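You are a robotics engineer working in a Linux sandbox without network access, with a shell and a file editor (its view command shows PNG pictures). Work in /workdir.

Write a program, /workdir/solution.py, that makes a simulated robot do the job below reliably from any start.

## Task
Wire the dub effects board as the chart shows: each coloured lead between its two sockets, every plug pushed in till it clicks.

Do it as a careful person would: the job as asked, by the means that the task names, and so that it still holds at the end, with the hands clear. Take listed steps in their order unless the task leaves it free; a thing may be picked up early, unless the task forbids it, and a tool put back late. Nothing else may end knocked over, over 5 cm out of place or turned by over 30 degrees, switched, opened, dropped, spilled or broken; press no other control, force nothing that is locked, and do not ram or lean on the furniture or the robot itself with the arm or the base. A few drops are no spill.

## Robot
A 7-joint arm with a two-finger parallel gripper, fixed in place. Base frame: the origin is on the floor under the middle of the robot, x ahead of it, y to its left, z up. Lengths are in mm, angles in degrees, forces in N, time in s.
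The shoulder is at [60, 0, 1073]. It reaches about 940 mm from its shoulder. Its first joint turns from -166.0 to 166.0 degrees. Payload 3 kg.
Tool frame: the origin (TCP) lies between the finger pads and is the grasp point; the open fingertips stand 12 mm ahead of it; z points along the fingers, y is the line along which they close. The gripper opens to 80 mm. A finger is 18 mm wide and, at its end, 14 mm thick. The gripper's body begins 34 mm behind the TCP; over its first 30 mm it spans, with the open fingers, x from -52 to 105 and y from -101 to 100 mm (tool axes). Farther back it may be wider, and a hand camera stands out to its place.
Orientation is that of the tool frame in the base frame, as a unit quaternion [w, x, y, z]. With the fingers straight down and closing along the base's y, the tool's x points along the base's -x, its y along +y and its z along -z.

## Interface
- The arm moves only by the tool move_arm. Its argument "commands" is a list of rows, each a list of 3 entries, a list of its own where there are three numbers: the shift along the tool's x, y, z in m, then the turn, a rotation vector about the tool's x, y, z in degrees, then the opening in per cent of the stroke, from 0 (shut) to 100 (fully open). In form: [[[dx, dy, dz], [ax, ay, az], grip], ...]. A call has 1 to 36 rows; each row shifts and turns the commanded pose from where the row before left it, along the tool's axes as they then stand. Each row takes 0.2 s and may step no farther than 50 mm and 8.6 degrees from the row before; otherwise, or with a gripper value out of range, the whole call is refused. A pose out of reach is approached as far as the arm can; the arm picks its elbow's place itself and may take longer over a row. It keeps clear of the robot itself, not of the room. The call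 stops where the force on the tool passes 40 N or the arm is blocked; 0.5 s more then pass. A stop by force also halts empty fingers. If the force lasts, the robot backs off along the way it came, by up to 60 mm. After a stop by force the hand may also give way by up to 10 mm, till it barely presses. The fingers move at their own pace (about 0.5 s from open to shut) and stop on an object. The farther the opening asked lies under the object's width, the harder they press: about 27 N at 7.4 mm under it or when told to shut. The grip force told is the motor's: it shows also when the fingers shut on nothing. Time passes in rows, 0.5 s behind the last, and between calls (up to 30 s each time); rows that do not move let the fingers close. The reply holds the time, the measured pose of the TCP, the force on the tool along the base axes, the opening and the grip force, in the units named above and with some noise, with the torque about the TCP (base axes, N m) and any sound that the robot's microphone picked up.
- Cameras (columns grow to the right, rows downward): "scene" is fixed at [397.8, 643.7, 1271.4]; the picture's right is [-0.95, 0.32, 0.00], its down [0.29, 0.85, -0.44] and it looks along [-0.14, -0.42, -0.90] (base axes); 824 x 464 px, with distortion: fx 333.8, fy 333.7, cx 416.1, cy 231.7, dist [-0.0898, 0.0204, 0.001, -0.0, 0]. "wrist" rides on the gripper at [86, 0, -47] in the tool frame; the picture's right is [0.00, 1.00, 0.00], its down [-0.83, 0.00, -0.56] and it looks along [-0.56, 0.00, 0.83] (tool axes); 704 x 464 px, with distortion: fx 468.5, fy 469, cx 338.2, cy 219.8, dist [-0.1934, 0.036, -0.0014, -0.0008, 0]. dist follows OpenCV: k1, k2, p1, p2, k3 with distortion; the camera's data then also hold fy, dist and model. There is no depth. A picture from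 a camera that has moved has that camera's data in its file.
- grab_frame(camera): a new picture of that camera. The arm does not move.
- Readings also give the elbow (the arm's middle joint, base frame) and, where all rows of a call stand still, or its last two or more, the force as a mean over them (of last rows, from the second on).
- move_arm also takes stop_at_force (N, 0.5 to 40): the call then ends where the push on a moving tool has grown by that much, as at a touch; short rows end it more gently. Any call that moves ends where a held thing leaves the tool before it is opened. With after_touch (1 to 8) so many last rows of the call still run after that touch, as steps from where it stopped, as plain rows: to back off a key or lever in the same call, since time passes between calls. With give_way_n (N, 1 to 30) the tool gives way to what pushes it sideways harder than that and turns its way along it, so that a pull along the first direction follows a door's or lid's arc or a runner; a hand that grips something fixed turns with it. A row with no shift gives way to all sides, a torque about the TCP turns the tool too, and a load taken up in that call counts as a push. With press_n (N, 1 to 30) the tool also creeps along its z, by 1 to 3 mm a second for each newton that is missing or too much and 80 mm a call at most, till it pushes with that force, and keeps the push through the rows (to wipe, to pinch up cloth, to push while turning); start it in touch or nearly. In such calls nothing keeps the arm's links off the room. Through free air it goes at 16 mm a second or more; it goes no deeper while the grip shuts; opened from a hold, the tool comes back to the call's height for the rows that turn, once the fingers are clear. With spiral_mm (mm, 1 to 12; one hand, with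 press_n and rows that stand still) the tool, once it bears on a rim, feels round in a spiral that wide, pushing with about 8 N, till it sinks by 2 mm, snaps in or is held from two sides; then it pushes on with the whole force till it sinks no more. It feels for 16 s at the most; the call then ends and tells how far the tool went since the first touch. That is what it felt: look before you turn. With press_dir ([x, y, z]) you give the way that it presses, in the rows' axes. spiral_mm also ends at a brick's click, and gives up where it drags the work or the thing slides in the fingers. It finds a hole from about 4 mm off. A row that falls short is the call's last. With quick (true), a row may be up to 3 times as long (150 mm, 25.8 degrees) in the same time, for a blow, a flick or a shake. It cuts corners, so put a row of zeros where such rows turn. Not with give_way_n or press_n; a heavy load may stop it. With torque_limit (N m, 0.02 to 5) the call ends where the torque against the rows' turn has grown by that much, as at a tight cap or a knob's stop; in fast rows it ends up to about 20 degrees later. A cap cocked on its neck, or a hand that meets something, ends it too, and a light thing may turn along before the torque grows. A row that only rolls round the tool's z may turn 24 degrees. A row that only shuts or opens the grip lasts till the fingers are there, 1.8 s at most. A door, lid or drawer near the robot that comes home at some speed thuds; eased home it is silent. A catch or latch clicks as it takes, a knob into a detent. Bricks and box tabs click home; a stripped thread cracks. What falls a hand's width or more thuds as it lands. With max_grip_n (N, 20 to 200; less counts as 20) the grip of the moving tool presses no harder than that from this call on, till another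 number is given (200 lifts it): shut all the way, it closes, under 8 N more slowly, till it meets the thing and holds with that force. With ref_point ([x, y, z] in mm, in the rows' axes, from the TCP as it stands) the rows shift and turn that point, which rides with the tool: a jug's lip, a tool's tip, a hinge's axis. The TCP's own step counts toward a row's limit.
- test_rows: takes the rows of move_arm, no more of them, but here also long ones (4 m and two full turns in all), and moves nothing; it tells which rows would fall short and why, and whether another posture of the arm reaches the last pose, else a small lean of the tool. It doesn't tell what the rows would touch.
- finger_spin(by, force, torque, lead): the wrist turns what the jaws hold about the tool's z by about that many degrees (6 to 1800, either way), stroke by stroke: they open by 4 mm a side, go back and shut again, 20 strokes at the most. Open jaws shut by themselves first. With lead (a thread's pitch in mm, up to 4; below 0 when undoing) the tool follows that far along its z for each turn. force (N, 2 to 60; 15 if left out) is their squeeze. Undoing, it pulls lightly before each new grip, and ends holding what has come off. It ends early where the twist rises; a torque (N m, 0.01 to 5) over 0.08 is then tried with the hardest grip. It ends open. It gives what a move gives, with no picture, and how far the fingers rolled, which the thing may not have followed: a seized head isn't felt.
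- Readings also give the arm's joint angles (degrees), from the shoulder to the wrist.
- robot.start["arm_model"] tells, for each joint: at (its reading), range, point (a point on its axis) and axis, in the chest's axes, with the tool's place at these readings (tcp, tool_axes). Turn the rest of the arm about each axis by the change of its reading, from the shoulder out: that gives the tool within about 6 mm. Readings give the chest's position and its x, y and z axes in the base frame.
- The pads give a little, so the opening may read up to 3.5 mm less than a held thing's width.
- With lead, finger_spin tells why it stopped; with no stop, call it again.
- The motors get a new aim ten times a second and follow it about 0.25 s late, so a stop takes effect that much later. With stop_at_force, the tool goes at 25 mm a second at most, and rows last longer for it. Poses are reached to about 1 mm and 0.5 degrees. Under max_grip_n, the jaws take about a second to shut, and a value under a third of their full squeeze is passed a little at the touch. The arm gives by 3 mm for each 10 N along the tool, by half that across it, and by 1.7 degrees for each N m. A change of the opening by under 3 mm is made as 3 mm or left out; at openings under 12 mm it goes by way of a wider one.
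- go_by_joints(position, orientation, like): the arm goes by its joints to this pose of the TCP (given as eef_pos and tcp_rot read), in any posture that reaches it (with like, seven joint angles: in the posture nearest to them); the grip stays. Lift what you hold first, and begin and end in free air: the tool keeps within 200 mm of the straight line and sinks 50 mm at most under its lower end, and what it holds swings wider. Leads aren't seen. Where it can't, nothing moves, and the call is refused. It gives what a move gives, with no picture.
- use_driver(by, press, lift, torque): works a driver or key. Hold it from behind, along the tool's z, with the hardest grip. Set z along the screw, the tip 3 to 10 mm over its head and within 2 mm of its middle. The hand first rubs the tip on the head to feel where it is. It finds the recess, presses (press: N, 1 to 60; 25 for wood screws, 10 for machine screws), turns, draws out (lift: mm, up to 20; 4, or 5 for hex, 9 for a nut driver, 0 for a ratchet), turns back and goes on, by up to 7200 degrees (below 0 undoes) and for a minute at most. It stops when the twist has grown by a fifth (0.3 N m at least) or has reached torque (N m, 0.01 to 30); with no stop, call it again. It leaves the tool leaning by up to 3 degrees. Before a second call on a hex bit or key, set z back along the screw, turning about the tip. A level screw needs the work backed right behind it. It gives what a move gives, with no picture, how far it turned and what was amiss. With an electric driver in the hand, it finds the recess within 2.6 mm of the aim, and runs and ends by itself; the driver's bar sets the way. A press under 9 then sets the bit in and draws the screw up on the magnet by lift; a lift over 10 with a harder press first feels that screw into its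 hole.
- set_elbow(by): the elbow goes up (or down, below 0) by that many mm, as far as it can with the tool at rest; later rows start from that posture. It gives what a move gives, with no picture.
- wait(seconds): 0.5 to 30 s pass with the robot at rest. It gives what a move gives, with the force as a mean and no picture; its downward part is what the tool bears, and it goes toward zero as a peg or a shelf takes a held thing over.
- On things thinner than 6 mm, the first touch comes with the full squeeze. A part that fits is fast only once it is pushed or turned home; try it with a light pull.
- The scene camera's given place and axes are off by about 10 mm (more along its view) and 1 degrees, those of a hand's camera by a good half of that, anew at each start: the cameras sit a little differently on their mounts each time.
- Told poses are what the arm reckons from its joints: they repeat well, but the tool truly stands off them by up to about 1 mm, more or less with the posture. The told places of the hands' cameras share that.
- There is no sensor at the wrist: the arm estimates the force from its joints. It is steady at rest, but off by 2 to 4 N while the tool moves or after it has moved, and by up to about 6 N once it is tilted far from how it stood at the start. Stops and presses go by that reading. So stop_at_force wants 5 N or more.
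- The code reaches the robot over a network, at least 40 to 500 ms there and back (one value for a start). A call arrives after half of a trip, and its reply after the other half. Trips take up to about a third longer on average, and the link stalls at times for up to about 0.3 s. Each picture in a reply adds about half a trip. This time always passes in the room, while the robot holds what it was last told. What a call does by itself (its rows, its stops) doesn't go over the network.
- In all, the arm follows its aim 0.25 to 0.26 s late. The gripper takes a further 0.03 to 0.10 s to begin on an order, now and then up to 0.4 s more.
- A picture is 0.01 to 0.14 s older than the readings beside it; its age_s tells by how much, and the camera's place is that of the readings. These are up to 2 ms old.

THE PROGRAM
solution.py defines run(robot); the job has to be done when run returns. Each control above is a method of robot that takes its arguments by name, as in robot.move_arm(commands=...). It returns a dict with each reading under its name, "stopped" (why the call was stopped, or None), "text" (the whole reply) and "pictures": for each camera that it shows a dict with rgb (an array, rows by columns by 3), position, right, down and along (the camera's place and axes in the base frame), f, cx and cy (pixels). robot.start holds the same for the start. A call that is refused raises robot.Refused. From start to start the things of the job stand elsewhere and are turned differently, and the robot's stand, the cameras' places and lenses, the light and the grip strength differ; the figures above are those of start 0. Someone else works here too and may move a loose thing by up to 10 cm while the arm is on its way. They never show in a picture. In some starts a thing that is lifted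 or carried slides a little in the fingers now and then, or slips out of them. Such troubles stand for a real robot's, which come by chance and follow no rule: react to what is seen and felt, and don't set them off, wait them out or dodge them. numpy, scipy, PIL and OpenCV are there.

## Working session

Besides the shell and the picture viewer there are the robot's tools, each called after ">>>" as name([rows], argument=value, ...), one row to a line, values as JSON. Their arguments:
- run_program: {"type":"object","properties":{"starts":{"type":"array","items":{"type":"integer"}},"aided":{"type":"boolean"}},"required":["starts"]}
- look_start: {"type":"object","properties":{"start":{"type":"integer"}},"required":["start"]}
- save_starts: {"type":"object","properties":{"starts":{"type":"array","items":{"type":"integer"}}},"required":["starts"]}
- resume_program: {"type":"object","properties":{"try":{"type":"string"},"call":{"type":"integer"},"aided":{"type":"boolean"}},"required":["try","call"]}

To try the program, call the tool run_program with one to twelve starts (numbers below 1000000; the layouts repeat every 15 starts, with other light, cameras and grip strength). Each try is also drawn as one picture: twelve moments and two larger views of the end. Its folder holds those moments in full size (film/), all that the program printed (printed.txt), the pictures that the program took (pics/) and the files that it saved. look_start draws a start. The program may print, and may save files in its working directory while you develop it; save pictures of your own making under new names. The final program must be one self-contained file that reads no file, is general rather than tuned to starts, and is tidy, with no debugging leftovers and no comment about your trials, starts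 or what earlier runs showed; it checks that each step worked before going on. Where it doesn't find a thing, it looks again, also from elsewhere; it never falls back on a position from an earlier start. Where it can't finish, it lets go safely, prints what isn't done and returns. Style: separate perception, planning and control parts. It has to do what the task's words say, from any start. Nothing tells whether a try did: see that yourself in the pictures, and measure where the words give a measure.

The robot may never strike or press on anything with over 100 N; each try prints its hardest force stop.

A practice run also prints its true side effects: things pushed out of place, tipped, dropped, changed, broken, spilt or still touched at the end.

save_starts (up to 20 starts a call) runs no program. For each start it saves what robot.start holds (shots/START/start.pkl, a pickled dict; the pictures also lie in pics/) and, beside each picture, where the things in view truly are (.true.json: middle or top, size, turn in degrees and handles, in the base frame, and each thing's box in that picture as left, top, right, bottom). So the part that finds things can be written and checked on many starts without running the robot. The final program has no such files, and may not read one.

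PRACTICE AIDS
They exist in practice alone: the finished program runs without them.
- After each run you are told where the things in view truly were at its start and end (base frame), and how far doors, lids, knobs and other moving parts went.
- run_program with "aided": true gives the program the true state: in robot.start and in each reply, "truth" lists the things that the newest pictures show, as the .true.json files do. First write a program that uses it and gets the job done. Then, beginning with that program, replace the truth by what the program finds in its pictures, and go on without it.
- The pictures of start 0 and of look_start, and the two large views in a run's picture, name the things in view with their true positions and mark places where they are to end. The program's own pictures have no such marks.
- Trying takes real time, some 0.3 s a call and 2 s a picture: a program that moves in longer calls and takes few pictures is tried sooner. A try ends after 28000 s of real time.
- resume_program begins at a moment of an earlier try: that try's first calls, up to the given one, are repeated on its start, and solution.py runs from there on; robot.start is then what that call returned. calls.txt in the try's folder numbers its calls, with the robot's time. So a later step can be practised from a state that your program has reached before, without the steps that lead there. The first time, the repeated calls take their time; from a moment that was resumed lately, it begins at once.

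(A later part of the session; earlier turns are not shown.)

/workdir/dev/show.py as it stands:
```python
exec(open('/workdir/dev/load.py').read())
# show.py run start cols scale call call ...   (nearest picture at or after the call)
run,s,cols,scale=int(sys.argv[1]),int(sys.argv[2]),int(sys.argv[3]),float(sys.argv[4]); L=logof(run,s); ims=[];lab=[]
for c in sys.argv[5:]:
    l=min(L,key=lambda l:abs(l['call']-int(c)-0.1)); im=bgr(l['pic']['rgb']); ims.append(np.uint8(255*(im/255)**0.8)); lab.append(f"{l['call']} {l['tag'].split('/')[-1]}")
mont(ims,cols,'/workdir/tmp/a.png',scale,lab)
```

```bash
cd /workdir; sed -n '/^\[44[1-9]\]/,/^\[455\]/p' runs/030_start308/moves.txt | cut -c1-230; echo; sed -n '/^\[16[1-9]\]/,/^\[167\]/p' runs/030_start313/moves.txt | cut -c1-230; sed -n '/^\[17[4-9]\]/,/^\[181\]/p' runs/030_start313/moves.txt | cut -c1-230; echo; sed -n '500,617p' runs/030_start309/notes.txt | cut -c1-200 >/dev/null; awk '/look_round yellow/ && !f {f=1} f' runs/030_start309/notes.txt | cut -c1-170; python3 dev/show.py 30 308 2 0.9 446 448; cp tmp/a.png tmp/b.png; python3 dev/show.py 30 313 2 0.9 160 162
```

```text
[441] swing_upright/withdraw move_arm 2 t805 aim[-450.2   63.9   37.9] at[-450.2   63.1   79.5] F[ 1.3  1.  -1.6] gap13.7 q(68,44,9,86,-8,50,41)  
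[442] stand_upright/swing_upright move_arm 18 t809 aim[-450.2   63.9   80. ] at[-233.7  -34.6   44.8] F[ 1.8 -1.1  2.7] gap13.7 q(0,40,52,132,-15,21,-76)  
[443] stand_upright/swing_upright move_arm 2 t810 aim[-233.9  -34.3   44.9] at[-234.2  -34.3   14.5] F[ 1.2 -1.2  3.7] gap13.7 q(4,44,47,131,-18,18,-76)  
[444] stand_upright/swing_upright move_arm 34 t818 aim[-233.9  -34.3   14.9] at[-197.9  -34.1   44.9] F[-8.1 -1.7 -0.5] gap14.0 q(37,27,23,125,-44,44,-40)  
[445] stand_upright/swing_upright move_arm 4 t819 aim[-194.3  -34.3   44.4] at[-203.5  -34.3   59.1] F[ 1.   0.3 -1.4] gap14.0 q(38,26,24,125,-43,46,-41)  
[447] measure_grip/withdraw move_arm 1 t821 aim[-204.3  -34.3   59.4] at[-203.7  -34.5   84. ] F[ 0.4 -2.  -0.5] gap14.0 q(37,22,26,125,-40,48,-43)  
[449] lay_out/withdraw move_arm 3 t826 aim[-204.3  -34.3   84.4] at[-202.8  -34.1  138.3] F[ 2.3  0.  -5.2] gap14.0 q(35,16,28,126,-34,52,-48)  
[450] wire/lay_out move_arm 15 t829 aim[-204.3  -34.3  140. ] at[-187.4  -35.4  158.6] F[ 4.1  1.3 -5.1] gap14.0 q(33,13,28,125,-30,55,-53)  stopped in row 6: the force on the tool 
[451] recover/put_down move_arm 1 t830 aim[-187.4  -35.4  158.6] at[-186.4  -34.8  158.2] F[ 2.6  1.2 -4. ] gap14.0 q(33,13,28,125,-30,55,-53)  
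[452] recover/put_down move_arm 21 t834 aim[-187.4  -35.4  158.6] at[-207.   -27.9  143.9] F[ 7.7  1.2 -2.1] gap14.0 q(34,14,24,126,-10,47,1)  stopped in row 13: the force on the tool
[453] recover/put_down move_arm 36 t842 aim[-207.   -27.9  143.9] at[-230.6  -28.6   21.8] F[-0.1  0.6  4. ] gap14.0 q(43,29,16,127,-18,28,27)  
[454] recover/put_down move_arm 13 t843 aim[-231.2  -29.4   20.5] at[-232.4  -28.2   16.5] F[-0.6  1.5  2.6] gap14.0 q(44,30,16,126,-18,27,28)  stopped in row 4: the force on the tool 
[455] recover/put_down move_arm 1 t844 aim[-232.4  -28.2   16.5] at[-232.3  -28.1   16.5] F[ 0.1 -0.2  3. ] gap45.2 q(44,30,15,126,-18,27,29)  

[161] pick_up/hover move_arm 5 t311 aim[-259.6  -76.6   82.2] at[-259.3  -76.3    6.5] F[ 0.6 -0.4 -0.1] gap28.0 q(71,26,6,135,-7,19,32)  
[163] pick_up/pick move_arm 1 t313 aim[-259.3  -76.3    6.5] at[-248.2  -74.8    7.4] F[-1.3 -0.3  0. ] gap28.0 q(70,26,5,136,-8,18,32)  
[164] pick_up/pick move_arm 10 t315 aim[-247.9  -75.1    7.5] at[-247.6  -74.7  -17.6] F[-0.1  0.3  0.1] gap28.0 q(71,30,4,135,-8,15,33)  
[165] pick_up/pick move_arm 7 t317 aim[-247.9  -75.1  -17.5] at[-259.5  -75.9  -17.8] F[1.6 0.5 1.1] gap28.0 q(72,30,4,134,-8,16,34)  
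[166] pick_up/pick move_arm 3 t319 aim[-259.9  -76.2  -17.5] at[-259.3  -76.1  -27.1] F[-0.6 -1.5  0.1] gap28.0 q(73,32,4,134,-9,15,34)  stopped in row 3: the force on the tool 
[167] recover/withdraw move_arm 10 t329 aim[-259.3  -76.1  -27.1] at[-259.2  -77.1  210.1] F[-0.3  0.1 -1.7] gap28.0 q(68,-1,10,134,0,46,28)  
[168] wire/look_round move_arm 11 t332 aim[-259.3  -76.1  210. ] at[-306.  -123.2  206.2] F[0.1 0.6 1.1] gap79.6 q(69,-2,15,137,12,45,85)  
[170] wire/look_round move_arm 13 t335 aim[-305.6 -122.4  206.5] at[-228.2 -150.6  206.4] F[-1.1 -0.2  0.8] gap79.6 q(68,-10,11,144,6,54,15)  
[172] pick_up/hover move_arm 8 t342 aim[-228.6 -150.4  206.5] at[-253.8  -75.4   81.9] F[-0.2 -0.2  0.2] gap28.0 q(70,14,7,138,-3,28,31)  
[174] pick_up/hover move_arm 5 t344 aim[-253.8  -75.    82.2] at[-254.   -75.8    6.9] F[-0.4 -0.8 -0.9] gap28.0 q(71,26,5,136,-7,18,34)  
[176] pick_up/pick move_arm 1 t345 aim[-254.   -75.8    6.9] at[-254.3  -76.7   -2.5] F[ 0.1 -0.1  0.8] gap28.0 q(72,27,4,136,-7,17,34)  
[177] pick_up/pick move_arm 10 t348 aim[-253.9  -76.4   -2.8] at[-254.2  -76.5  -27.3] F[-0.6  0.2  2.4] gap28.0 q(72,32,4,134,-8,14,35)  
[178] pick_up/pick move_arm 1 t348 aim[-253.9  -76.4  -27.8] at[-254.1  -76.5  -26.5] F[-1.2  0.5  0.3] gap28.0 q(72,31,4,134,-8,15,34)  
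[179] pick_up/pick move_arm 1 t349 aim[-253.9  -76.4  -26.6] at[-254.1  -76.5  -26.5] F[-1.3  0.6  0.3] gap13.6 q(72,31,4,134,-8,15,34)  
[180] pick_up/pick move_arm 3 t351 aim[-253.9  -76.4  -26.6] at[-254.   -76.5   13.6] F[ 0.6 -0.1 -3. ] gap13.6 q(71,25,5,136,-7,19,34)  
[182] measure_grip/withdraw move_arm 1 t352 aim[-253.9  -76.4   13.4] at[-254.3  -76.1   38.3] F[-1.   0.4 -1.9] gap13.6 q(70,21,6,137,-6,22,33)  
[184] swing_upright/withdraw move_arm 2 t357 aim[-253.9  -76.4   38.4] at[-253.8  -76.9   79.8] F[-1.  -0.7 -1.8] gap13.6 q(69,15,8,138,-4,28,32)  
[185] stand_upright/swing_upright move_arm 16 t361 aim[-253.9  -76.4   80. ] at[-235.3  -35.1   42.2] F[-0.4  1.   1.8] gap13.6 q(18,35,47,138,-3,11,-74)  
[186] stand_upright/swing_upright move_arm 2 t362 aim[-235.1  -34.4   42.2] at[-235.8  -34.7   12.4] F[0.1 0.8 1. ] gap13.6 q(22,39,43,136,-5,8,-74)  
[187] stand_upright/swing_upright move_arm 36 t370 aim[-235.1  -34.4   12.2] at[-197.5  -34.2   46.8] F[-4.9  0.   0.8] gap13.6 q(60,24,13,127,-34,44,-35)  
[188] stand_upright/swing_upright move_arm 4 t371 aim[-194.9  -34.4   45.7] at[-204.5  -35.2   60.6] F[-0.8 -0.8 -2.1] gap13.6 q(60,23,14,126,-33,46,-36)  
[190] measure_grip/withdraw move_arm 1 t373 aim[-204.9  -34.4   60.7] at[-204.6  -35.    85.4] F[ 0.1 -0.8 -1.5] gap13.6 q(59,20,15,127,-31,48,-38)  
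[192] lay_out/withdraw move_arm 3 t378 aim[-204.9  -34.4   85.7] at[-205.1  -34.8  140.2] F[-0.6 -0.4 -1.8] gap13.6 q(58,13,17,126,-26,54,-42)  
[193] wire/lay_out move_arm 15 t382 aim[-204.9  -34.4  140. ] at[-290.8  -40.4  344.8] F[ 0.7 -0.9 -0.9] gap13.6 q(57,-1,21,114,0,68,-57)  
[194] wire/lay_out move_arm 3 t383 aim[-290.  -40.  345.] at[-290.6  -40.4  344.7] F[ 0.7 -0.9 -0.9] gap13.6 q(57,-1,21,114,0,68,-57)  
[195] wire/lay_out move_arm 23 t388 aim[-290.  -40.  345.] at[-118.4   -1.5  139.7] F[-0.6 -0.7  0.6] gap13.6 q(46,9,13,134,-4,37,-73)  
[196] wire/insert move_arm 4 t390 aim[-118.   -0.  140.] at[-111.3   -0.2  133.9] F[-0.  -0.7  0.2] gap13.6 q(44,9,14,136,5,34,-82)  
[198] measure_grip/withdraw move_arm 1 t391 aim[-110.3    0.6  133.6] at[-111.    -0.5  159.3] F[-0.2 -1.1 -1.9] gap13.6 q(43,6,15,135,6,38,-82)  
[200] wire/insert move_arm 4 t395 aim[-110.3    0.6  158.6] at[-110.2   -0.   139. ] F[-0.4 -0.7  1.1] gap13.6 q(42,9,15,136,11,35,-87)  
[201] insert/feed_pin move_arm 5 t397 aim[-109.9    0.7  138.5] at[-110.9    0.2  104. ] F[ 0.8 -0.5  1. ] gap13.6 q(46,13,12,136,12,30,-88)  
[202] insert/feed_pin move_arm 5 t399 aim[-109.9    0.7  103.5] at[-110.     0.4   66. ] F[-0.3 -0.1  0.7] gap13.6 q(46,18,12,136,11,25,-88)  
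[203] insert/feed_pin move_arm 1 t400 aim[-109.9    0.7   65.5] at[-109.9    0.2   66. ] F[-0.2 -0.2  0.7] gap13.6 q(46,18,12,136,11,25,-88)  
[204] insert/feed_pin move_arm 8 t402 aim[-109.9    0.2   66. ] at[-110.5    1.3   57.6] F[ 0.5 -0.6  1.3] gap13.6 q(45,20,12,135,12,24,-89)  stopped in row 6: the force on the tool 
[205] insert/feed_pin move_arm 1 t402 aim[-110.5    1.3   57.6] at[-109.8    0.6   55.3] F[-0.7 -0.1  1.5] gap13.6 q(45,20,12,135,12,23,-89)  
[206] insert/feed_pin move_arm 1 t403 aim[-110.4    1.1   54.5] at[-110.1    0.5   52.1] F[0.  0.1 1.4] gap13.6 q(45,21,12,135,12,23,-89)  
[207] insert/feed_pin move_arm 1 t404 aim[-110.6    1.1   51.5] at[-109.9    0.7   49.7] F[ 0.2 -0.1  1.7] gap13.6 q(45,21,12,135,12,23,-89)  
[208] insert/push_home move_arm 1 t404 aim[-110.6    1.1   48.4] at[-110.1    0.6   46. ] F[ 0.2 -0.8  4.2] gap13.6 q(45,22,13,135,12,22,-89)  
[209] insert/push_home move_arm 1 t405 aim[-110.5    1.1   44.4] at[-110.     0.4   42.5] F[ 0.2 -0.5  4.7] gap13.6 q(45,22,13,135,12,22,-90)  
[210] insert/push_home move_arm 1 t406 aim[-110.5    0.9   40.4] at[-109.9    0.6   41. ] F[-0.4 -0.8  9.7] gap13.6 q(45,22,13,135,12,21,-90)  
[211] insert/push_home move_arm 1 t407 aim[-110.4    0.8   36.4] at[-109.9    0.5   37. ] F[-1.  -1.8  9.3] gap13.6 q(44,23,13,135,12,21,-90)  
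[212] insert/push_home move_arm 1 t408 aim[-110.5    0.6   32.4] at[-109.9    0.3   32.8] F[ 1.3 -1.2 10.7] gap13.6 q(44,24,13,135,12,20,-90)  
[213] insert/push_home move_arm 1 t408 aim[-110.8    0.1   28.4] at[-109.4    0.4   29.9] F[-0.6 -0.4  9.4] gap13.6 q(44,24,13,135,12,19,-90) snap 
[214] insert/push_home move_arm 1 t409 aim[-110.4   -0.2   24.4] at[-109.5    0.5   29.5] F[ 1.8 -2.9 18.5] gap13.6 q(44,24,13,135,12,20,-90)  
[215] insert/push_home move_arm 1 t410 aim[-110.6   -0.2   20.4] at[-109.4    0.5   29.5] F[-0.  -3.3 20.6] gap13.6 q(44,24,13,135,12,19,-90)  
[216] insert/push_home move_arm 1 t411 aim[-110.1   -1.    19.4] at[-109.4    0.2   29.5] F[-0.9  4.3  5.4] gap13.6 q(44,24,13,135,12,19,-90)  
[217] insert/release move_arm 1 t412 aim[-110.1   -1.8   26.5] at[-109.2    0.2   29.7] F[ 0.4 -0.1  1.2] gap23.6 q(44,24,14,135,12,19,-90)  
[218] insert/release move_arm 18 t416 aim[-110.1   -1.8   26.5] at[-109.2   -2.7   96.1] F[ 0.4  1.2 -1. ] gap23.6 q(43,14,14,137,12,28,-89)  
[220] release/withdraw move_arm 5 t422 aim[-110.1   -1.8   96.5] at[-109.2   -2.6  209.5] F[-0.7  0.1 -1.6] gap23.6 q(41,0,15,134,13,45,-88)  
[221] wire/look_round move_arm 17 t426 aim[-110.1   -1.8  210. ] at[-307.8 -108.6  207.2] F[ 0.9 -1.1  0. ] gap80.0 q(52,2,31,130,7,53,49)  
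[223] wire/look_round go_by_joints 0 t427 aim[-308.5 -109.   206.5] at[-307.8 -108.6  207.1] F[-0.6 -0.4 -0.8] gap80.0 q(67,2,15,130,8,53,48)  
[224] wire/look_round move_arm 13 t431 aim[-307.8 -108.6  207.1] at[-231.4  -81.1  206.6] F[-0.9 -1.1  0.6] gap80.0 q(62,0,14,132,-4,55,-22)  
[226] pick_up/hover move_arm 23 t439 aim[-231.5  -81.   206.5] at[-287.    19.2   93.1] F[ 0.8 -0.7  0.4] gap27.6 q(70,26,5,117,-4,38,99)  
[228] pick_up/hover move_arm 5 t441 aim[-287.    19.3   93.4] at[-286.5   19.9   18.7] F[ 0.1 -0.6  0.3] gap27.6 q(71,35,4,116,-4,30,100)  
[230] pick_up/pick move_arm 1 t442 aim[-286.5   19.9   18.7] at[-286.8   18.9    8.7] F[0.3 0.3 0.4] gap27.6 q(71,36,4,115,-4,29,101)  
[231] pick_up/pick move_arm 10 t444 aim[-286.8   19.5    8.6] at[-287.3   19.5  -16.3] F[0.8 0.5 1.9] gap27.6 q(72,39,3,114,-5,27,101)  
[232] pick_up/pick move_arm 1 t445 aim[-286.8   19.5  -16.4] at[-287.3   19.7  -15.2] F[ 0.9 -0.2  1. ] gap27.6 q(72,39,3,114,-5,27,101)  
[233] pick_up/pick move_arm 1 t446 aim[-286.8   19.5  -15.6] at[-287.3   19.5  -15.2] F[ 0.9 -0.4  1. ] gap13.6 q(72,39,3,114,-5,27,101)  
[234] pick_up/pick move_arm 3 t447 aim[-286.8   19.5  -15.6] at[-287.1   19.2   24.1] F[ 0.6 -1.1 -1.1] gap13.6 q(71,34,4,116,-4,30,101)  
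[236] measure_grip/withdraw move_arm 1 t449 aim[-286.8   19.5   24.4] at[-286.7   18.7   48.9] F[-0.5  0.1 -2.3] gap13.6 q(71,31,4,117,-4,33,101)  
[238] swing_upright/withdraw move_arm 2 t453 aim[-286.8   19.5   49.4] at[-286.7   19.    79.3] F[-0.2 -0.2 -1. ] gap13.6 q(71,27,4,117,-4,36,100)  
[239] stand_upright/swing_upright move_arm 24 t459 aim[-286.8   19.5   80. ] at[-224.5  -35.5   59.7] F[ 1.1 -0.2  1.6] gap13.6 q(8,37,54,137,-29,17,-53)  
[240] stand_upright/swing_upright move_arm 2 t460 aim[-223.4  -34.6   59.6] at[-223.7  -35.7   29.7] F[-0.1  0.6  1. ] gap13.6 q(13,40,48,136,-31,14,-52)  
[241] stand_upright/swing_upright move_arm 24 t465 aim[-223.4  -34.6   29.6] at[-200.1  -35.7   41. ] F[-12.9  -1.9  -0.2] gap14.0 q(41,29,32,126,-45,48,-28)  
[242] stand_upright/swing_upright move_arm 4 t466 aim[-194.2  -34.6   39.3] at[-204.2  -35.4   55. ] F[-1.6 -1.6 -1.6] gap14.0 q(42,28,33,125,-43,51,-29)  
[244] measure_grip/withdraw move_arm 1 t468 aim[-204.2  -34.6   54.3] at[-204.2  -34.8   79.6] F[ 0.1 -1.7 -1.9] gap14.0 q(40,24,35,125,-40,53,-31)  
[246] insert/withdraw move_arm 3 t474 aim[-204.2  -34.6   79.3] at[-204.3  -35.7  140. ] F[-0.3 -1.  -2.3] gap14.0 q(38,16,38,126,-33,57,-37)  
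[247] wire/insert move_arm 9 t477 aim[-204.2  -34.6  140. ] at[-62.3  -0.7 128.2] F[-1.1  0.1  1.4] gap14.0 q(12,11,39,137,0,34,-84)  
[249] measure_grip/withdraw move_arm 1 t478 aim[-62.2   0.9 128.2] at[-62.8  -0.6 153.4] F[-0.3 -0.6 -2. ] gap14.0 q(11,7,41,137,4,37,-86)  
[251] wire/insert move_arm 4 t482 aim[-62.2   0.9 153.2] at[-62.6  -0.1 133. ] F[-0.1 -0.2  0.4] gap14.0 q(11,10,40,137,4,34,-87)  
[252] insert/feed_pin move_arm 5 t483 aim[-62.1   0.8 133.2] at[-62.8  -0.2  97.9] F[0.  0.  0.9] gap14.0 q(14,16,37,137,-2,29,-84)  
[253] insert/feed_pin move_arm 5 t485 aim[-62.1   0.8  98.2] at[-62.5  -0.4  60.3] F[-0.4 -0.2  1.4] gap14.0 q(17,22,33,137,-7,24,-80)  
[254] insert/feed_pin move_arm 1 t486 aim[-62.1   0.8  60.2] at[-62.6  -0.5  60.2] F[-0.2 -0.2  1.4] gap14.0 q(17,22,33,137,-7,24,-80)  
[255] insert/feed_pin move_arm 8 t488 aim[-62.6  -0.5  60.2] at[-62.2   0.8  42.6] F[-1.6 -0.9  3.1] gap14.0 q(18,25,31,136,-9,22,-80)  
[256] insert/push_home move_arm 1 t489 aim[-62.1   0.8  42.2] at[-62.2   0.7  39.2] F[-0.8 -0.4  3.8] gap14.0 q(19,25,31,136,-10,22,-79)  
[257] insert/push_home move_arm 1 t490 aim[-62.5   0.5  38.2] at[-62.2   0.7  35.7] F[-1.5 -1.3  4.9] gap14.0 q(19,26,30,136,-10,22,-79)  
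[258] insert/push_home move_arm 1 t490 aim[-62.7   0.5  34.2] at[-62.2   0.7  34.1] F[-0.8 -4.6 14.5] gap14.0 q(19,26,30,136,-10,21,-79)  
[259] insert/push_home move_arm 1 t491 aim[-63.    0.1  30.2] at[-62.2   0.4  33.8] F[-2.1 -0.1 15.1] gap14.0 q(19,26,30,136,-10,21,-79)  
[260] insert/push_home move_arm 1 t492 aim[-63.2  -1.   27.6] at[-62.6   0.3  29.5] F[ 1.  -1.3 10.7] gap14.0 q(20,27,29,136,-11,20,-78)  
[261] insert/push_home move_arm 1 t493 aim[-63.8  -1.1  25.2] at[-62.6   0.3  24.9] F[1.7 1.1 9.8] gap14.0 q(20,27,29,136,-12,20,-78)  
[262] insert/push_home move_arm 1 t494 aim[-63.5  -1.4  21.2] at[-62.8   0.5  23.1] F[ 0.2 -2.9 17.2] gap14.0 q(20,28,28,136,-12,20,-78) snap 
[263] insert/push_home move_arm 1 t494 aim[-63.1  -1.1  17.2] at[-62.9   0.5  23.1] F[ 0.2 -0.8 18.6] gap14.0 q(20,28,28,136,-12,20,-78)  
[264] insert/push_home move_arm 1 t495 aim[-63.1  -1.8  15.7] at[-62.9   0.5  23.1] F[ 0.1 -1.6 21.3] gap14.0 q(20,28,28,136,-12,20,-78)  
[265] insert/push_home move_arm 1 t496 aim[-63.   -2.   14.7] at[-62.9   0.2  23.1] F[0.3 7.2 2.6] gap14.0 q(20,27,28,136,-12,19,-78)  
[266] insert/release move_arm 1 t497 aim[-63.   -2.4  22. ] at[-62.9   0.3  23.9] F[ 1.4 -0.1  2.9] gap24.0 q(20,27,29,136,-12,19,-78)  
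[267] insert/release move_arm 18 t501 aim[-63.   -2.4  22. ] at[-63.4  -2.7  91.9] F[-0.4 -1.1 -1.7] gap24.0 q(13,17,38,138,-3,28,-83)  
[269] release/withdraw move_arm 5 t507 aim[-63.   -2.4  92. ] at[-63.1  -2.8 209.1] F[ 0.1 -0.5 -2.1] gap24.0 q(8,-1,44,135,14,46,-93)  
[270] wire/look_round go_by_joints 0 t509 aim[-63.   -2.4 210. ] at[-63.4  -2.8 209.6] F[-0.9 -0.6 -0.4] gap24.0 q(31,-1,21,135,13,46,-93)  
[271] wire/look_round move_arm 21 t514 aim[-63.4  -2.8 209.6] at[-352.6 -115.9  206.5] F[0.8 0.9 0.8] gap80.0 q(45,6,42,128,5,49,74)  
[273] wire/look_round go_by_joints 0 t516 aim[-352.8 -115.5  206.5] at[-352.9 -115.9  206.9] F[-0.1 -1.3 -0.9] gap80.0 q(99,4,-13,128,12,50,69)  
[274] wire/look_round move_arm 13 t520 aim[-352.9 -115.9  206.9] at[-270.6 -115.7  206.4] F[-0.  -0.6  0.7] gap80.0 q(93,-1,-11,133,0,56,1)  
[276] pick_up/hover move_arm 11 t524 aim[-270.8 -115.5  206.5] at[-311.3  -49.1   81.6] F[ 0.8 -1.1  0.6] gap27.6 q(94,22,-13,126,8,33,28)  
< truncated lines 106-848 >
... 162.4] F[ 0.8 -0.2 -1. ] gap13.6 q(40,18,16,118,-2,44,-79)  
[662] wire/insert move_arm 4 t1250 aim[-104.8   80.2  160.1] at[-103.8   80.8  142.7] F[ 0.1 -0.1  0.3] gap13.6 q(40,20,16,119,-2,42,-79)  
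[663] insert/feed_pin move_arm 5 t1252 aim[-104.7   80.7  140.2] at[-103.7   80.6  107.5] F[0.1 0.9 0.9] gap13.6 q(40,23,16,119,-3,38,-78)  
[664] insert/feed_pin move_arm 5 t1254 aim[-104.7   80.7  105.2] at[-104.1   81.1   69.8] F[0.4 0.5 1.5] gap13.6 q(41,28,15,119,-5,33,-77)  
[665] insert/feed_pin move_arm 1 t1254 aim[-104.7   80.7   67.2] at[-103.9   81.    69.7] F[0.3 0.4 1.6] gap13.6 q(41,28,15,119,-5,33,-77)  
[666] insert/feed_pin move_arm 9 t1256 aim[-103.9   81.    69.7] at[-104.9   80.7   60.1] F[-0.2  0.8  0. ] gap13.6 q(42,29,14,119,-6,33,-76)  stopped in row 7: the force on the tool 
[667] insert/feed_pin move_arm 1 t1257 aim[-104.9   80.7   60.1] at[-104.8   80.6   57.1] F[ 1.3 -0.1  1.6] gap13.6 q(42,30,14,118,-6,32,-76)  
[668] insert/feed_pin move_arm 1 t1258 aim[-104.9   80.9   56.5] at[-104.9   81.    53.8] F[ 1.6 -0.4  2.1] gap13.6 q(42,30,14,118,-6,32,-76)  
[669] insert/feed_pin move_arm 1 t1259 aim[-104.6   80.9   53.5] at[-104.4   80.6   51.9] F[0.3 0.8 1.4] gap13.6 q(42,30,14,118,-6,32,-76)  
[670] insert/push_home move_arm 1 t1260 aim[-104.2   80.8   50.7] at[-104.8   81.1   49.8] F[ 0.3 -0.8  5.8] gap13.6 q(42,30,14,118,-6,32,-76)  
[671] insert/push_home move_arm 1 t1260 aim[-104.1   81.    46.7] at[-104.7   80.8   45.5] F[-1.3 -0.1  6. ] gap13.6 q(42,31,14,118,-6,31,-76)  
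[672] insert/push_home move_arm 1 t1261 aim[-104.    80.8   42.7] at[-104.4   80.8   44.6] F[ 1.5 -3.3 12.7] gap13.6 q(42,31,14,118,-6,31,-76)  
[673] insert/push_home move_arm 1 t1262 aim[-104.4   80.7   38.7] at[-104.2   80.8   42.4] F[ 0.8 -2.4 14.9] gap13.6 q(42,31,14,118,-7,31,-76)  
[674] insert/push_home move_arm 1 t1262 aim[-104.    79.9   35.4] at[-104.1   80.9   41.7] F[-0.4 -3.  18.9] gap13.6 q(42,32,14,118,-6,31,-76)  
[675] insert/push_home move_arm 1 t1263 aim[-103.8   79.3   33. ] at[-104.1   80.6   38.4] F[-0.1  1.2 12.2] gap13.6 q(42,32,14,118,-7,30,-75)  
[676] insert/push_home move_arm 1 t1264 aim[-103.9   78.5   32.1] at[-103.9   80.6   35. ] F[-0.8  2.  12.7] gap13.6 q(42,32,14,118,-7,30,-75)  
[677] insert/push_home move_arm 1 t1265 aim[-103.9   78.8   28.6] at[-103.9   80.6   31.9] F[ 0.3  0.6 13.7] gap13.6 q(42,33,13,118,-7,30,-75) snap 
[678] insert/push_home move_arm 1 t1266 aim[-104.1   79.3   25.3] at[-103.9   80.8   31.8] F[ 1.  -4.6 20.1] gap13.6 q(42,33,14,118,-7,30,-75)  
[679] insert/push_home move_arm 1 t1266 aim[-104.    79.5   22.4] at[-103.9   80.7   31.8] F[ 0.8 -2.3 19.7] gap13.6 q(42,33,14,118,-7,30,-75)  
[680] insert/push_home move_arm 1 t1267 aim[-103.8   78.3   22. ] at[-103.8   80.2   31.8] F[-1.9  5.9  6.2] gap13.6 q(42,33,13,118,-7,29,-75)  
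[681] insert/release move_arm 1 t1268 aim[-103.6   77.8   28.7] at[-103.4   80.4   32.4] F[1.  1.3 2.7] gap23.6 q(42,33,14,118,-7,30,-75)  
[682] insert/release move_arm 18 t1273 aim[-103.6   77.8   28.7] at[-104.3   77.2  100. ] F[ 0.1 -0.1 -1.7] gap23.6 q(40,24,16,120,-5,36,-76)  
[684] release/withdraw move_arm 5 t1278 aim[-103.6   77.8   98.7] at[-105.    77.6  211.3] F[-0.5 -0.8 -1.6] gap23.6 q(37,13,19,117,-1,50,-78)  
[685] wire/look_round move_arm 21 t1283 aim[-103.6   77.8  210. ] at[-332.6   -5.3  206.8] F[2.6 1.5 0.9] gap79.6 q(63,17,17,111,3,56,67)  
[687] wire/look_round move_arm 13 t1286 aim[-331.    -4.5  206.5] at[-250.8   -4.8  207.1] F[ 0.1 -0.1  0.7] gap79.6 q(56,13,18,116,-6,60,-3)  
[689] pick_up/hover move_arm 12 t1290 aim[-249.    -4.5  206.5] at[-217.2  -17.4   92.5] F[ 0.7 -1.  -0.5] gap27.6 q(57,18,13,131,-8,32,47)  
[691] pick_up/hover move_arm 5 t1292 aim[-216.6  -17.6   92.5] at[-216.   -14.7   18. ] F[-0.4 -1.4  0.6] gap27.6 q(59,28,10,129,-12,24,50)  
[693] pick_up/pick move_arm 1 t1293 aim[-216.   -14.7   18. ] at[-215.8  -14.5    7.3] F[-0.7 -0.6  1. ] gap27.6 q(59,30,10,129,-12,22,50)  
[694] pick_up/pick move_arm 10 t1296 aim[-215.5  -14.5    7.5] at[-215.8  -14.7  -18. ] F[0.1 0.2 1.3] gap27.6 q(60,34,9,127,-14,20,51)  
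[695] pick_up/pick move_arm 1 t1296 aim[-215.5  -14.5  -17.5] at[-216.   -14.7  -16.6] F[-0.5 -0.1 -0.3] gap27.6 q(60,33,9,127,-14,20,51)  
[696] pick_up/pick move_arm 1 t1297 aim[-215.5  -14.5  -16.8] at[-216.   -14.7  -16.7] F[-0.5 -0.1 -0.3] gap13.6 q(60,33,9,127,-14,20,51)  
[697] pick_up/pick move_arm 3 t1298 aim[-215.5  -14.5  -16.8] at[-215.3  -15.    22.6] F[ 0.6 -0.  -0.8] gap13.6 q(58,28,11,129,-12,24,49)  
[699] measure_grip/withdraw move_arm 1 t1300 aim[-215.5  -14.5   23.2] at[-215.6  -14.2   47.8] F[-0.  -0.6 -2. ] gap13.6 q(57,24,12,130,-10,27,48)  
[701] swing_upright/withdraw move_arm 2 t1305 aim[-215.5  -14.5   48.2] at[-215.4  -15.    79.8] F[ 0.5 -1.6 -1.5] gap13.6 q(56,20,14,131,-8,31,47)  
[702] stand_upright/swing_upright move_arm 17 t1309 aim[-215.5  -14.5   80. ] at[-226.5  -34.2   63.5] F[1.9 0.2 1.3] gap13.6 q(6,38,55,138,-21,15,-60)  
[703] stand_upright/swing_upright move_arm 2 t1310 aim[-226.4  -34.3   64.1] at[-226.1  -34.4   33.9] F[1.3 1.3 0.9] gap13.6 q(11,40,49,137,-23,12,-60)  
[704] stand_upright/swing_upright move_arm 26 t1316 aim[-226.4  -34.3   34.1] at[-195.5  -34.    51.2] F[-2.3  0.1 -0.1] gap13.6 q(44,27,29,126,-42,49,-30)  
[705] stand_upright/swing_upright move_arm 4 t1317 aim[-195.7  -34.3   51.2] at[-205.6  -34.    66. ] F[ 0.4 -0.6 -2.2] gap13.6 q(44,25,30,125,-40,50,-31)  
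[707] measure_grip/withdraw move_arm 1 t1318 aim[-205.7  -34.3   66.2] at[-205.4  -34.8   90.9] F[ 0.6 -0.4 -2.4] gap13.6 q(43,22,32,126,-37,52,-33)  
[709] insert/withdraw move_arm 2 t1323 aim[-205.7  -34.3   91.2] at[-204.9  -34.8  139.8] F[ 0.5 -0.8 -3.1] gap13.6 q(41,16,34,126,-32,56,-38)  
[710] wire/insert move_arm 11 t1326 aim[-205.7  -34.3  140. ] at[-18.1   0.7 141.6] F[-1.5 -0.6 -0.5] gap13.6 q(18,8,30,137,-6,36,-82)  
[712] measure_grip/withdraw move_arm 1 t1328 aim[-18.8   0.9 142.1] at[-18.4   0.4 166.1] F[ 0.4  0.1 -1.9] gap13.6 q(18,4,31,136,-3,40,-84)  
[714] wire/insert move_arm 4 t1331 aim[-18.8   0.9 167.1] at[-18.4   0.8 147.2] F[0.6 0.4 0.3] gap13.6 q(18,7,30,137,-6,37,-82)  
[715] insert/feed_pin move_arm 5 t1332 aim[-18.8   1.2 147.3] at[-18.5   0.9 111.2] F[-0.7  0.1  0.7] gap13.6 q(19,12,28,137,-11,32,-79)  
[716] insert/feed_pin move_arm 5 t1334 aim[-18.8   1.2 112.3] at[-18.2   1.2  74.4] F[ 0.8 -0.6  1.4] gap13.6 q(21,18,26,137,-16,28,-75)  
[717] insert/feed_pin move_arm 1 t1335 aim[-18.8   1.2  74.3] at[-18.1   1.1  74.3] F[ 0.8 -0.5  1.5] gap13.6 q(21,18,26,137,-16,28,-75)  
[718] insert/feed_pin move_arm 8 t1337 aim[-18.1   1.1  74.3] at[-19.4   1.1  67. ] F[ 0.4 -0.5  0.7] gap13.6 q(22,19,25,137,-17,27,-74)  stopped in row 6: the force on the tool 
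[719] insert/feed_pin move_arm 1 t1338 aim[-19.4   1.1  67. ] at[-19.3   1.2  63.3] F[-0.6 -1.4  1. ] gap13.6 q(22,19,25,137,-18,27,-74)  
[720] insert/feed_pin move_arm 1 t1338 aim[-19.3   0.9  63.6] at[-19.1   1.   60.7] F[ 0.1 -0.3  1.1] gap13.6 q(22,20,24,137,-18,26,-74)  
[721] insert/feed_pin move_arm 1 t1339 aim[-19.5   0.6  60.4] at[-19.1   0.9  57.9] F[-0.1 -0.6  4. ] gap13.6 q(22,20,24,137,-18,26,-74)  
[722] insert/push_home move_arm 1 t1340 aim[-19.5   0.5  57.3] at[-18.9   0.9  54.4] F[ 2.3 -1.8  4.8] gap13.6 q(22,21,24,136,-19,26,-73)  
[723] insert/push_home move_arm 1 t1341 aim[-19.5   0.4  53.3] at[-18.7   0.5  51.3] F[ 1.8 -0.1  5.7] gap13.6 q(22,21,24,137,-20,25,-73)  
[724] insert/push_home move_arm 1 t1341 aim[-18.9  -0.1  49.3] at[-18.4   0.8  49.4] F[-0.6 -1.3 11.9] gap13.6 q(22,21,24,137,-20,25,-73)  
[725] insert/push_home move_arm 1 t1342 aim[-18.5  -0.1  45.3] at[-18.6   0.9  48.5] F[ 0.9 -3.6 18.7] gap13.6 q(23,22,24,136,-20,25,-73)  
[726] insert/push_home move_arm 1 t1343 aim[-18.6  -0.4  41.6] at[-18.3   0.4  45.1] F[ 1.4  0.3 11.8] gap13.6 q(23,22,23,137,-20,24,-72)  
[727] insert/push_home move_arm 1 t1344 aim[-18.4  -1.3  40.7] at[-18.    0.5  40.9] F[-0.1 -0.6 10.6] gap13.6 q(23,23,23,136,-21,24,-72)  
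[728] insert/push_home move_arm 1 t1344 aim[-18.1  -1.3  37. ] at[-18.    0.4  38.7] F[ 0.   0.6 13.1] gap13.6 q(23,23,22,136,-21,23,-72) snap 
[729] insert/push_home move_arm 1 t1345 aim[-18.1  -1.4  33. ] at[-17.9   0.6  38.7] F[ 0.1 -2.3 22.8] gap13.6 q(23,23,22,136,-21,23,-72)  
[730] insert/push_home move_arm 1 t1346 aim[-18.1  -1.3  29.9] at[-17.9   0.6  38.7] F[-0.  -1.7 20.8] gap13.6 q(23,23,22,136,-21,23,-72)  
[731] insert/push_home move_arm 1 t1347 aim[-18.1  -1.8  30.6] at[-18.   -0.1  38.8] F[-0.1  5.9  2.3] gap13.6 q(24,23,22,137,-22,23,-71)  
[732] insert/release move_arm 1 t1348 aim[-18.1  -2.3  37.7] at[-17.8  -0.3  39.3] F[-0.1  0.3  2.5] gap23.6 q(23,23,22,137,-22,23,-71)  
[733] insert/release move_arm 18 t1352 aim[-18.1  -2.3  37.7] at[-17.3  -2.3 107.4] F[-0.5 -1.3 -0.8] gap23.6 q(18,12,29,138,-11,32,-79)  
[735] release/withdraw move_arm 5 t1357 aim[-18.1  -2.3 107.7] at[-17.7  -2.  209.8] F[ 0.1  0.4 -1.3] gap23.6 q(16,-2,32,135,2,47,-88)  
[736] inspect go_by_joints 0 t1359 aim[-18.1  -2.3 210. ] at[-17.7  -2.  209.8] F[ 0.4  0.6 -1.2] gap23.6 q(46,-1,2,135,0,47,-87)  
[737] inspect move_arm 9 t1362 aim[-17.7  -2.  209.8] at[ 55.6 -57.2 219.6] F[ 0.3  1.  -0.2] gap79.6 q(40,-13,-2,148,12,41,-67)  
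[739] inspect move_arm 10 t1365 aim[ 55.8 -57.1 219.5] at[  -0.1 -111.3  219.3] F[1.6 0.3 0.3] gap79.6 q(32,-27,16,161,12,35,-7)  
[741] inspect move_arm 10 t1367 aim[   0.  -111.1  219.5] at[-55.8 -56.8 219.9] F[ 0.5 -1.2  0.4] gap79.6 q(16,-17,41,148,3,40,59)  
[743] withdraw move_arm 2 t1370 aim[-55.8 -57.1 219.5] at[-55.6 -57.5 255. ] F[ 0.5 -0.9 -2.6] gap79.6 q(20,-20,36,146,4,46,57)  

[436] look_round yellow (385,28,-32) ['(386,22,-33)h-75d2s1.00', '(348,11,-33)h-75d2s0.99'] T:
[438] plug_again (386,21,-33)h-75d1s1.00 T:
[440] plug_again (386,21,-32)h-75d-3s0.97 T:
[445] pick open28 slide0 shove0 cost0.0 yaw-75 dz0.5 t849 at(383,33,13) F(1,-1,0) gap13.7 q(4,33,7,119,-8,28,-44)
[448] held_plug sw94 reach51.4 grip(0.1,6.5) tip[51.3  0.6  3.3] sc1.12 n2 
[453] swing_upright t870 at(205,-36,60) F(0,-3,0) gap14.0 q(31,13,-8,142,34,38,38)
[456] held_plug sw5 reach52.3 grip(-7.0,6.3) tip[-2.9  0.5 58.4] sc1.36 n2 
[461] lay_out t896 at(-110,80,140) F(0,-1,1) gap14.0 q(63,14,0,126,0,40,-72)
[465] held_plug sw6 reach52.1 grip(-7.0,6.4) tip[-1.6  0.7 58.2] sc1.28 n2 
[470] feed_pin CH 1 yaw0 t911 at(-105,81,47) F(-2,2,3) gap14.0 q(59,26,3,126,11,27,-83)
[482]    ! move_arm  snap t926 at(-106,80,26) F(0,1,17) gap14.0 q(58,28,4,126,10,24,-83)
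[485] push_home CH 1 True t929 at(-106,80,26) F(3,6,5) gap14.0 q(58,28,4,126,10,24,-83)
[489] height_in_socket CH 1 None
[493] look_round yellow (-290,24,345) ['(-285,-31,-32)h-120d-1s1.00'] T:
[495] plug_again (-285,-31,-32)h-119d-1s1.00 T:
[497] plug_again (-286,-31,-32)h-120d-3s0.95 T:
[502] pick open28 slide0 shove0 cost0.0 yaw-120 dz1.8 t965 at(-279,-20,14) F(0,0,-1) gap13.8 q(79,30,4,126,-4,24,71)
[505] held_plug sw88 reach50.5 grip(-0.0,6.7) tip[50.5  0.   8.3] sc1.13 n2 
[510] swing_upright t986 at(-204,-35,59) F(-2,-2,-1) gap13.9 q(52,24,30,128,-38,50,-25)
[513] held_plug sw4 reach54.3 grip(-7.4,6.2) tip[-3.8  1.1 60.4] sc1.41 n2 
[518] held_plug sw4 reach54.1 grip(-7.5,6.2) tip[-3.7  1.  60.2] sc1.10 n2 
[523]    ! move_arm stopped in row 4: the force on the tool changed by as much as was aske  t1008 at(-18,2,65) F(-1,0,3) gap13.9 q(30,13,23,146,-3,21,-80)
[528]    ! move_arm stopped in row 5: the force on the tool changed by as much as was aske  t1014 at(-20,2,60) F(-1,0,1) gap13.9 q(31,14,22,146,-4,21,-79)
[533] feed_pin FILTER OUT yaw0 t1020 at(-19,0,50) F(0,1,4) gap13.9 q(31,16,22,146,-5,20,-78)
[545] push_home FILTER OUT False t1039 at(-17,-1,33) F(4,3,5) gap13.9 q(27,19,24,145,-13,17,-73)
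[548] grip_standing t1044 at(-25,1,35) F(1,-7,4) gap14.0 q(34,19,19,144,-18,20,-66)
[557] push_home FILTER OUT False t1060 at(-24,0,29) F(2,6,5) gap14.0 q(30,20,22,144,-24,19,-62)
[565] pull_out t1069 at(-24,0,104) F(0,-2,1) gap14.0 q(24,7,31,145,-8,30,-73)
[570] held_plug sw0 reach47.2 grip(-3.2,5.7) tip[-3.1  0.1 52.9] sc1.42 n2 
[575] feed_pin FILTER OUT yaw-30 t1085 at(-23,-1,43) F(-2,0,3) gap14.0 q(28,18,24,144,-20,21,-35)
[590] push_home FILTER OUT False t1107 at(-23,-2,23) F(5,7,4) gap14.0 q(27,21,24,144,-28,18,-29)
[593] grip_standing t1111 at(-26,0,31) F(0,-1,1) gap14.0 q(26,20,26,143,-26,20,-30)
[602] push_home FILTER OUT False t1128 at(-26,0,25) F(2,3,4) gap14.0 q(24,22,27,143,-31,20,-27)
[611] pull_out t1138 at(-25,-1,105) F(-1,-1,2) gap14.0 q(14,8,41,146,-10,29,-42)
[616] held_plug sw-0 reach46.5 grip(-1.6,5.7) tip[-1.9  0.7 52.2] sc1.43 n2 
[621]    ! move_arm stopped in row 7: the force on the tool changed by as much as was aske  t1155 at(-25,1,49) F(1,0,2) gap14.0 q(20,18,32,144,-26,23,-90)
[623] feed_pin FILTER OUT yaw30 t1157 at(-25,1,44) F(-2,-1,3) gap14.0 q(21,19,31,144,-28,22,-89)
[639] push_home FILTER OUT False t1180 at(-26,-1,23) F(2,6,5) gap14.0 q(21,23,29,143,-36,19,-83)
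[642] grip_standing t1184 at(-26,0,32) F(1,1,-2) gap14.0 q(19,22,32,143,-33,21,-85)
[651] push_home FILTER OUT False t1200 at(-25,0,26) F(1,3,4) gap14.0 q(18,23,32,143,-38,20,-82)
[660] pull_out t1210 at(-26,-2,106) F(1,-2,-1) gap14.0 q(4,9,50,146,-14,29,-99)
[660] SETBACK insert the plug didn't go in t1210 at(-26,-2,106) F(1,-2,-1) gap14.0 q(4,9,50,146,-14,29,-99)
[663]    ! move_arm stopped in row 12: the force on the tool changed by as much as was ask  t1222 at(-314,11,12) F(-2,-1,3) gap14.0 q(60,38,24,115,-29,32,88)
[665] put_down t1224 at(-314,12,72) F(1,0,1) gap45.0 q(57,31,28,117,-24,38,85)
[673] inspect 9 {} [] 
[673] recover t1242 at(-56,-57,219) F(-1,-2,2) gap80.0 q(43,-20,22,153,-3,42,71)
[678] look_round yellow (-315,10,-28) ['(-253,-20,-29)h-174d-2s1.00'] T:
[680] plug_again (-254,-19,-30)h-174d-1s1.00 T:
[682] plug_again (-247,-19,-32)h-177d-3s0.93 T:
[687] pick open34 slide0 shove0 cost2.5 yaw-161 dz0.4 t1268 at(-236,-19,13) F(0,-2,2) gap13.7 q(85,27,-5,131,5,22,102)
[690] held_plug sw96 reach47.9 grip(-0.0,5.6) tip[47.7  1.   0.9] sc1.08 n2 
[695] swing_upright t1291 at(-203,-35,55) F(-1,-2,1) gap14.0 q(48,26,33,128,-40,51,-24)
[698] held_plug sw6 reach47.7 grip(-7.6,6.6) tip[-2.3  0.8 54. ] sc1.41 n2 
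[703] held_plug sw7 reach48.0 grip(-7.6,6.6) tip[-2.1  1.  54.3] sc1.44 n2 
[708]    ! move_arm stopped in row 6: the force on the tool changed by as much as was aske  t1314 at(-17,1,52) F(-1,-1,0) gap14.0 q(26,16,26,146,-1,19,-83)
[710] feed_pin FILTER OUT yaw0 t1316 at(-18,0,46) F(0,0,2) gap14.0 q(27,17,25,146,-2,18,-82)
[718]    ! move_arm  snap t1326 at(-18,0,23) F(-2,-1,11) gap13.9 q(29,21,23,145,-6,15,-79)
[721] push_home FILTER OUT True t1328 at(-18,0,23) F(3,4,2) gap13.9 q(29,21,22,145,-6,14,-79)
[725] height_in_socket FILTER OUT 1.5
[725] wire yellow ======== t1340 at(-17,-3,211) F(-1,-2,1) gap23.9 q(21,-11,32,143,17,46,-94)
[732] inspect 10 {} [] 
[733] END t1353 at(-56,-57,255) F(1,0,0) gap80.0 q(16,-34,49,150,21,51,52) cpu128
```

View /workdir/tmp/b.png

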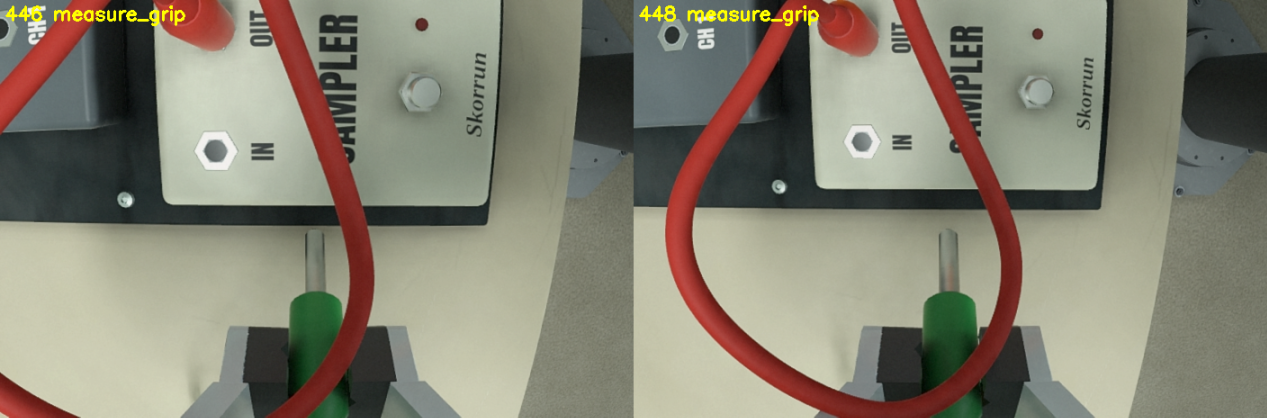

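View /workdir/tmp/a.png

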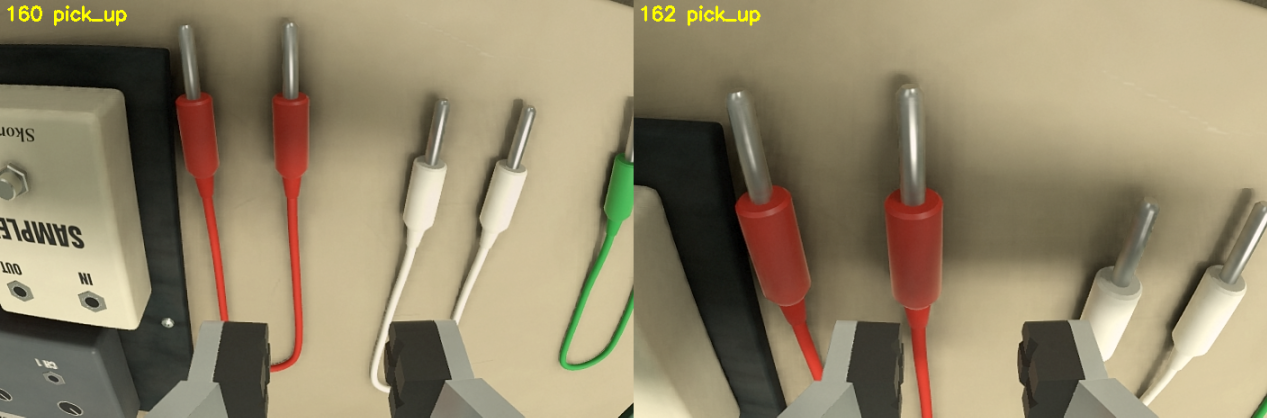

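```bash
cd /workdir && ls && wc -l src/*.py && cp -r src tmp/src_030 && cat dev/build.sh
```

```text
dev
pics
runs
shots
solution.py
src
start0
tmp
   62 src/00_head.py
  144 src/10_geometry.py
   99 src/20_view.py
  126 src/30_board.py
   45 src/35_chart.py
  316 src/40_plugs.py
   25 src/50_sockets.py
  288 src/60_plan.py
  126 src/70_arm.py
  233 src/80_hand.py
  373 src/90_job.py
 1837 total
#!/bin/bash
cd /workdir
python3 - "$1" <<'P'
import glob,sys
parts=[open(p).read().strip('\n') for p in sorted(glob.glob('src/*.py'))]
if sys.argv[1]!='final': parts.append(open('dev/trace.py').read())
open('solution.py','w').write('\n\n\n'.join(parts)+'\n')
P
python3 -c "import solution" && wc -l solution.py
```

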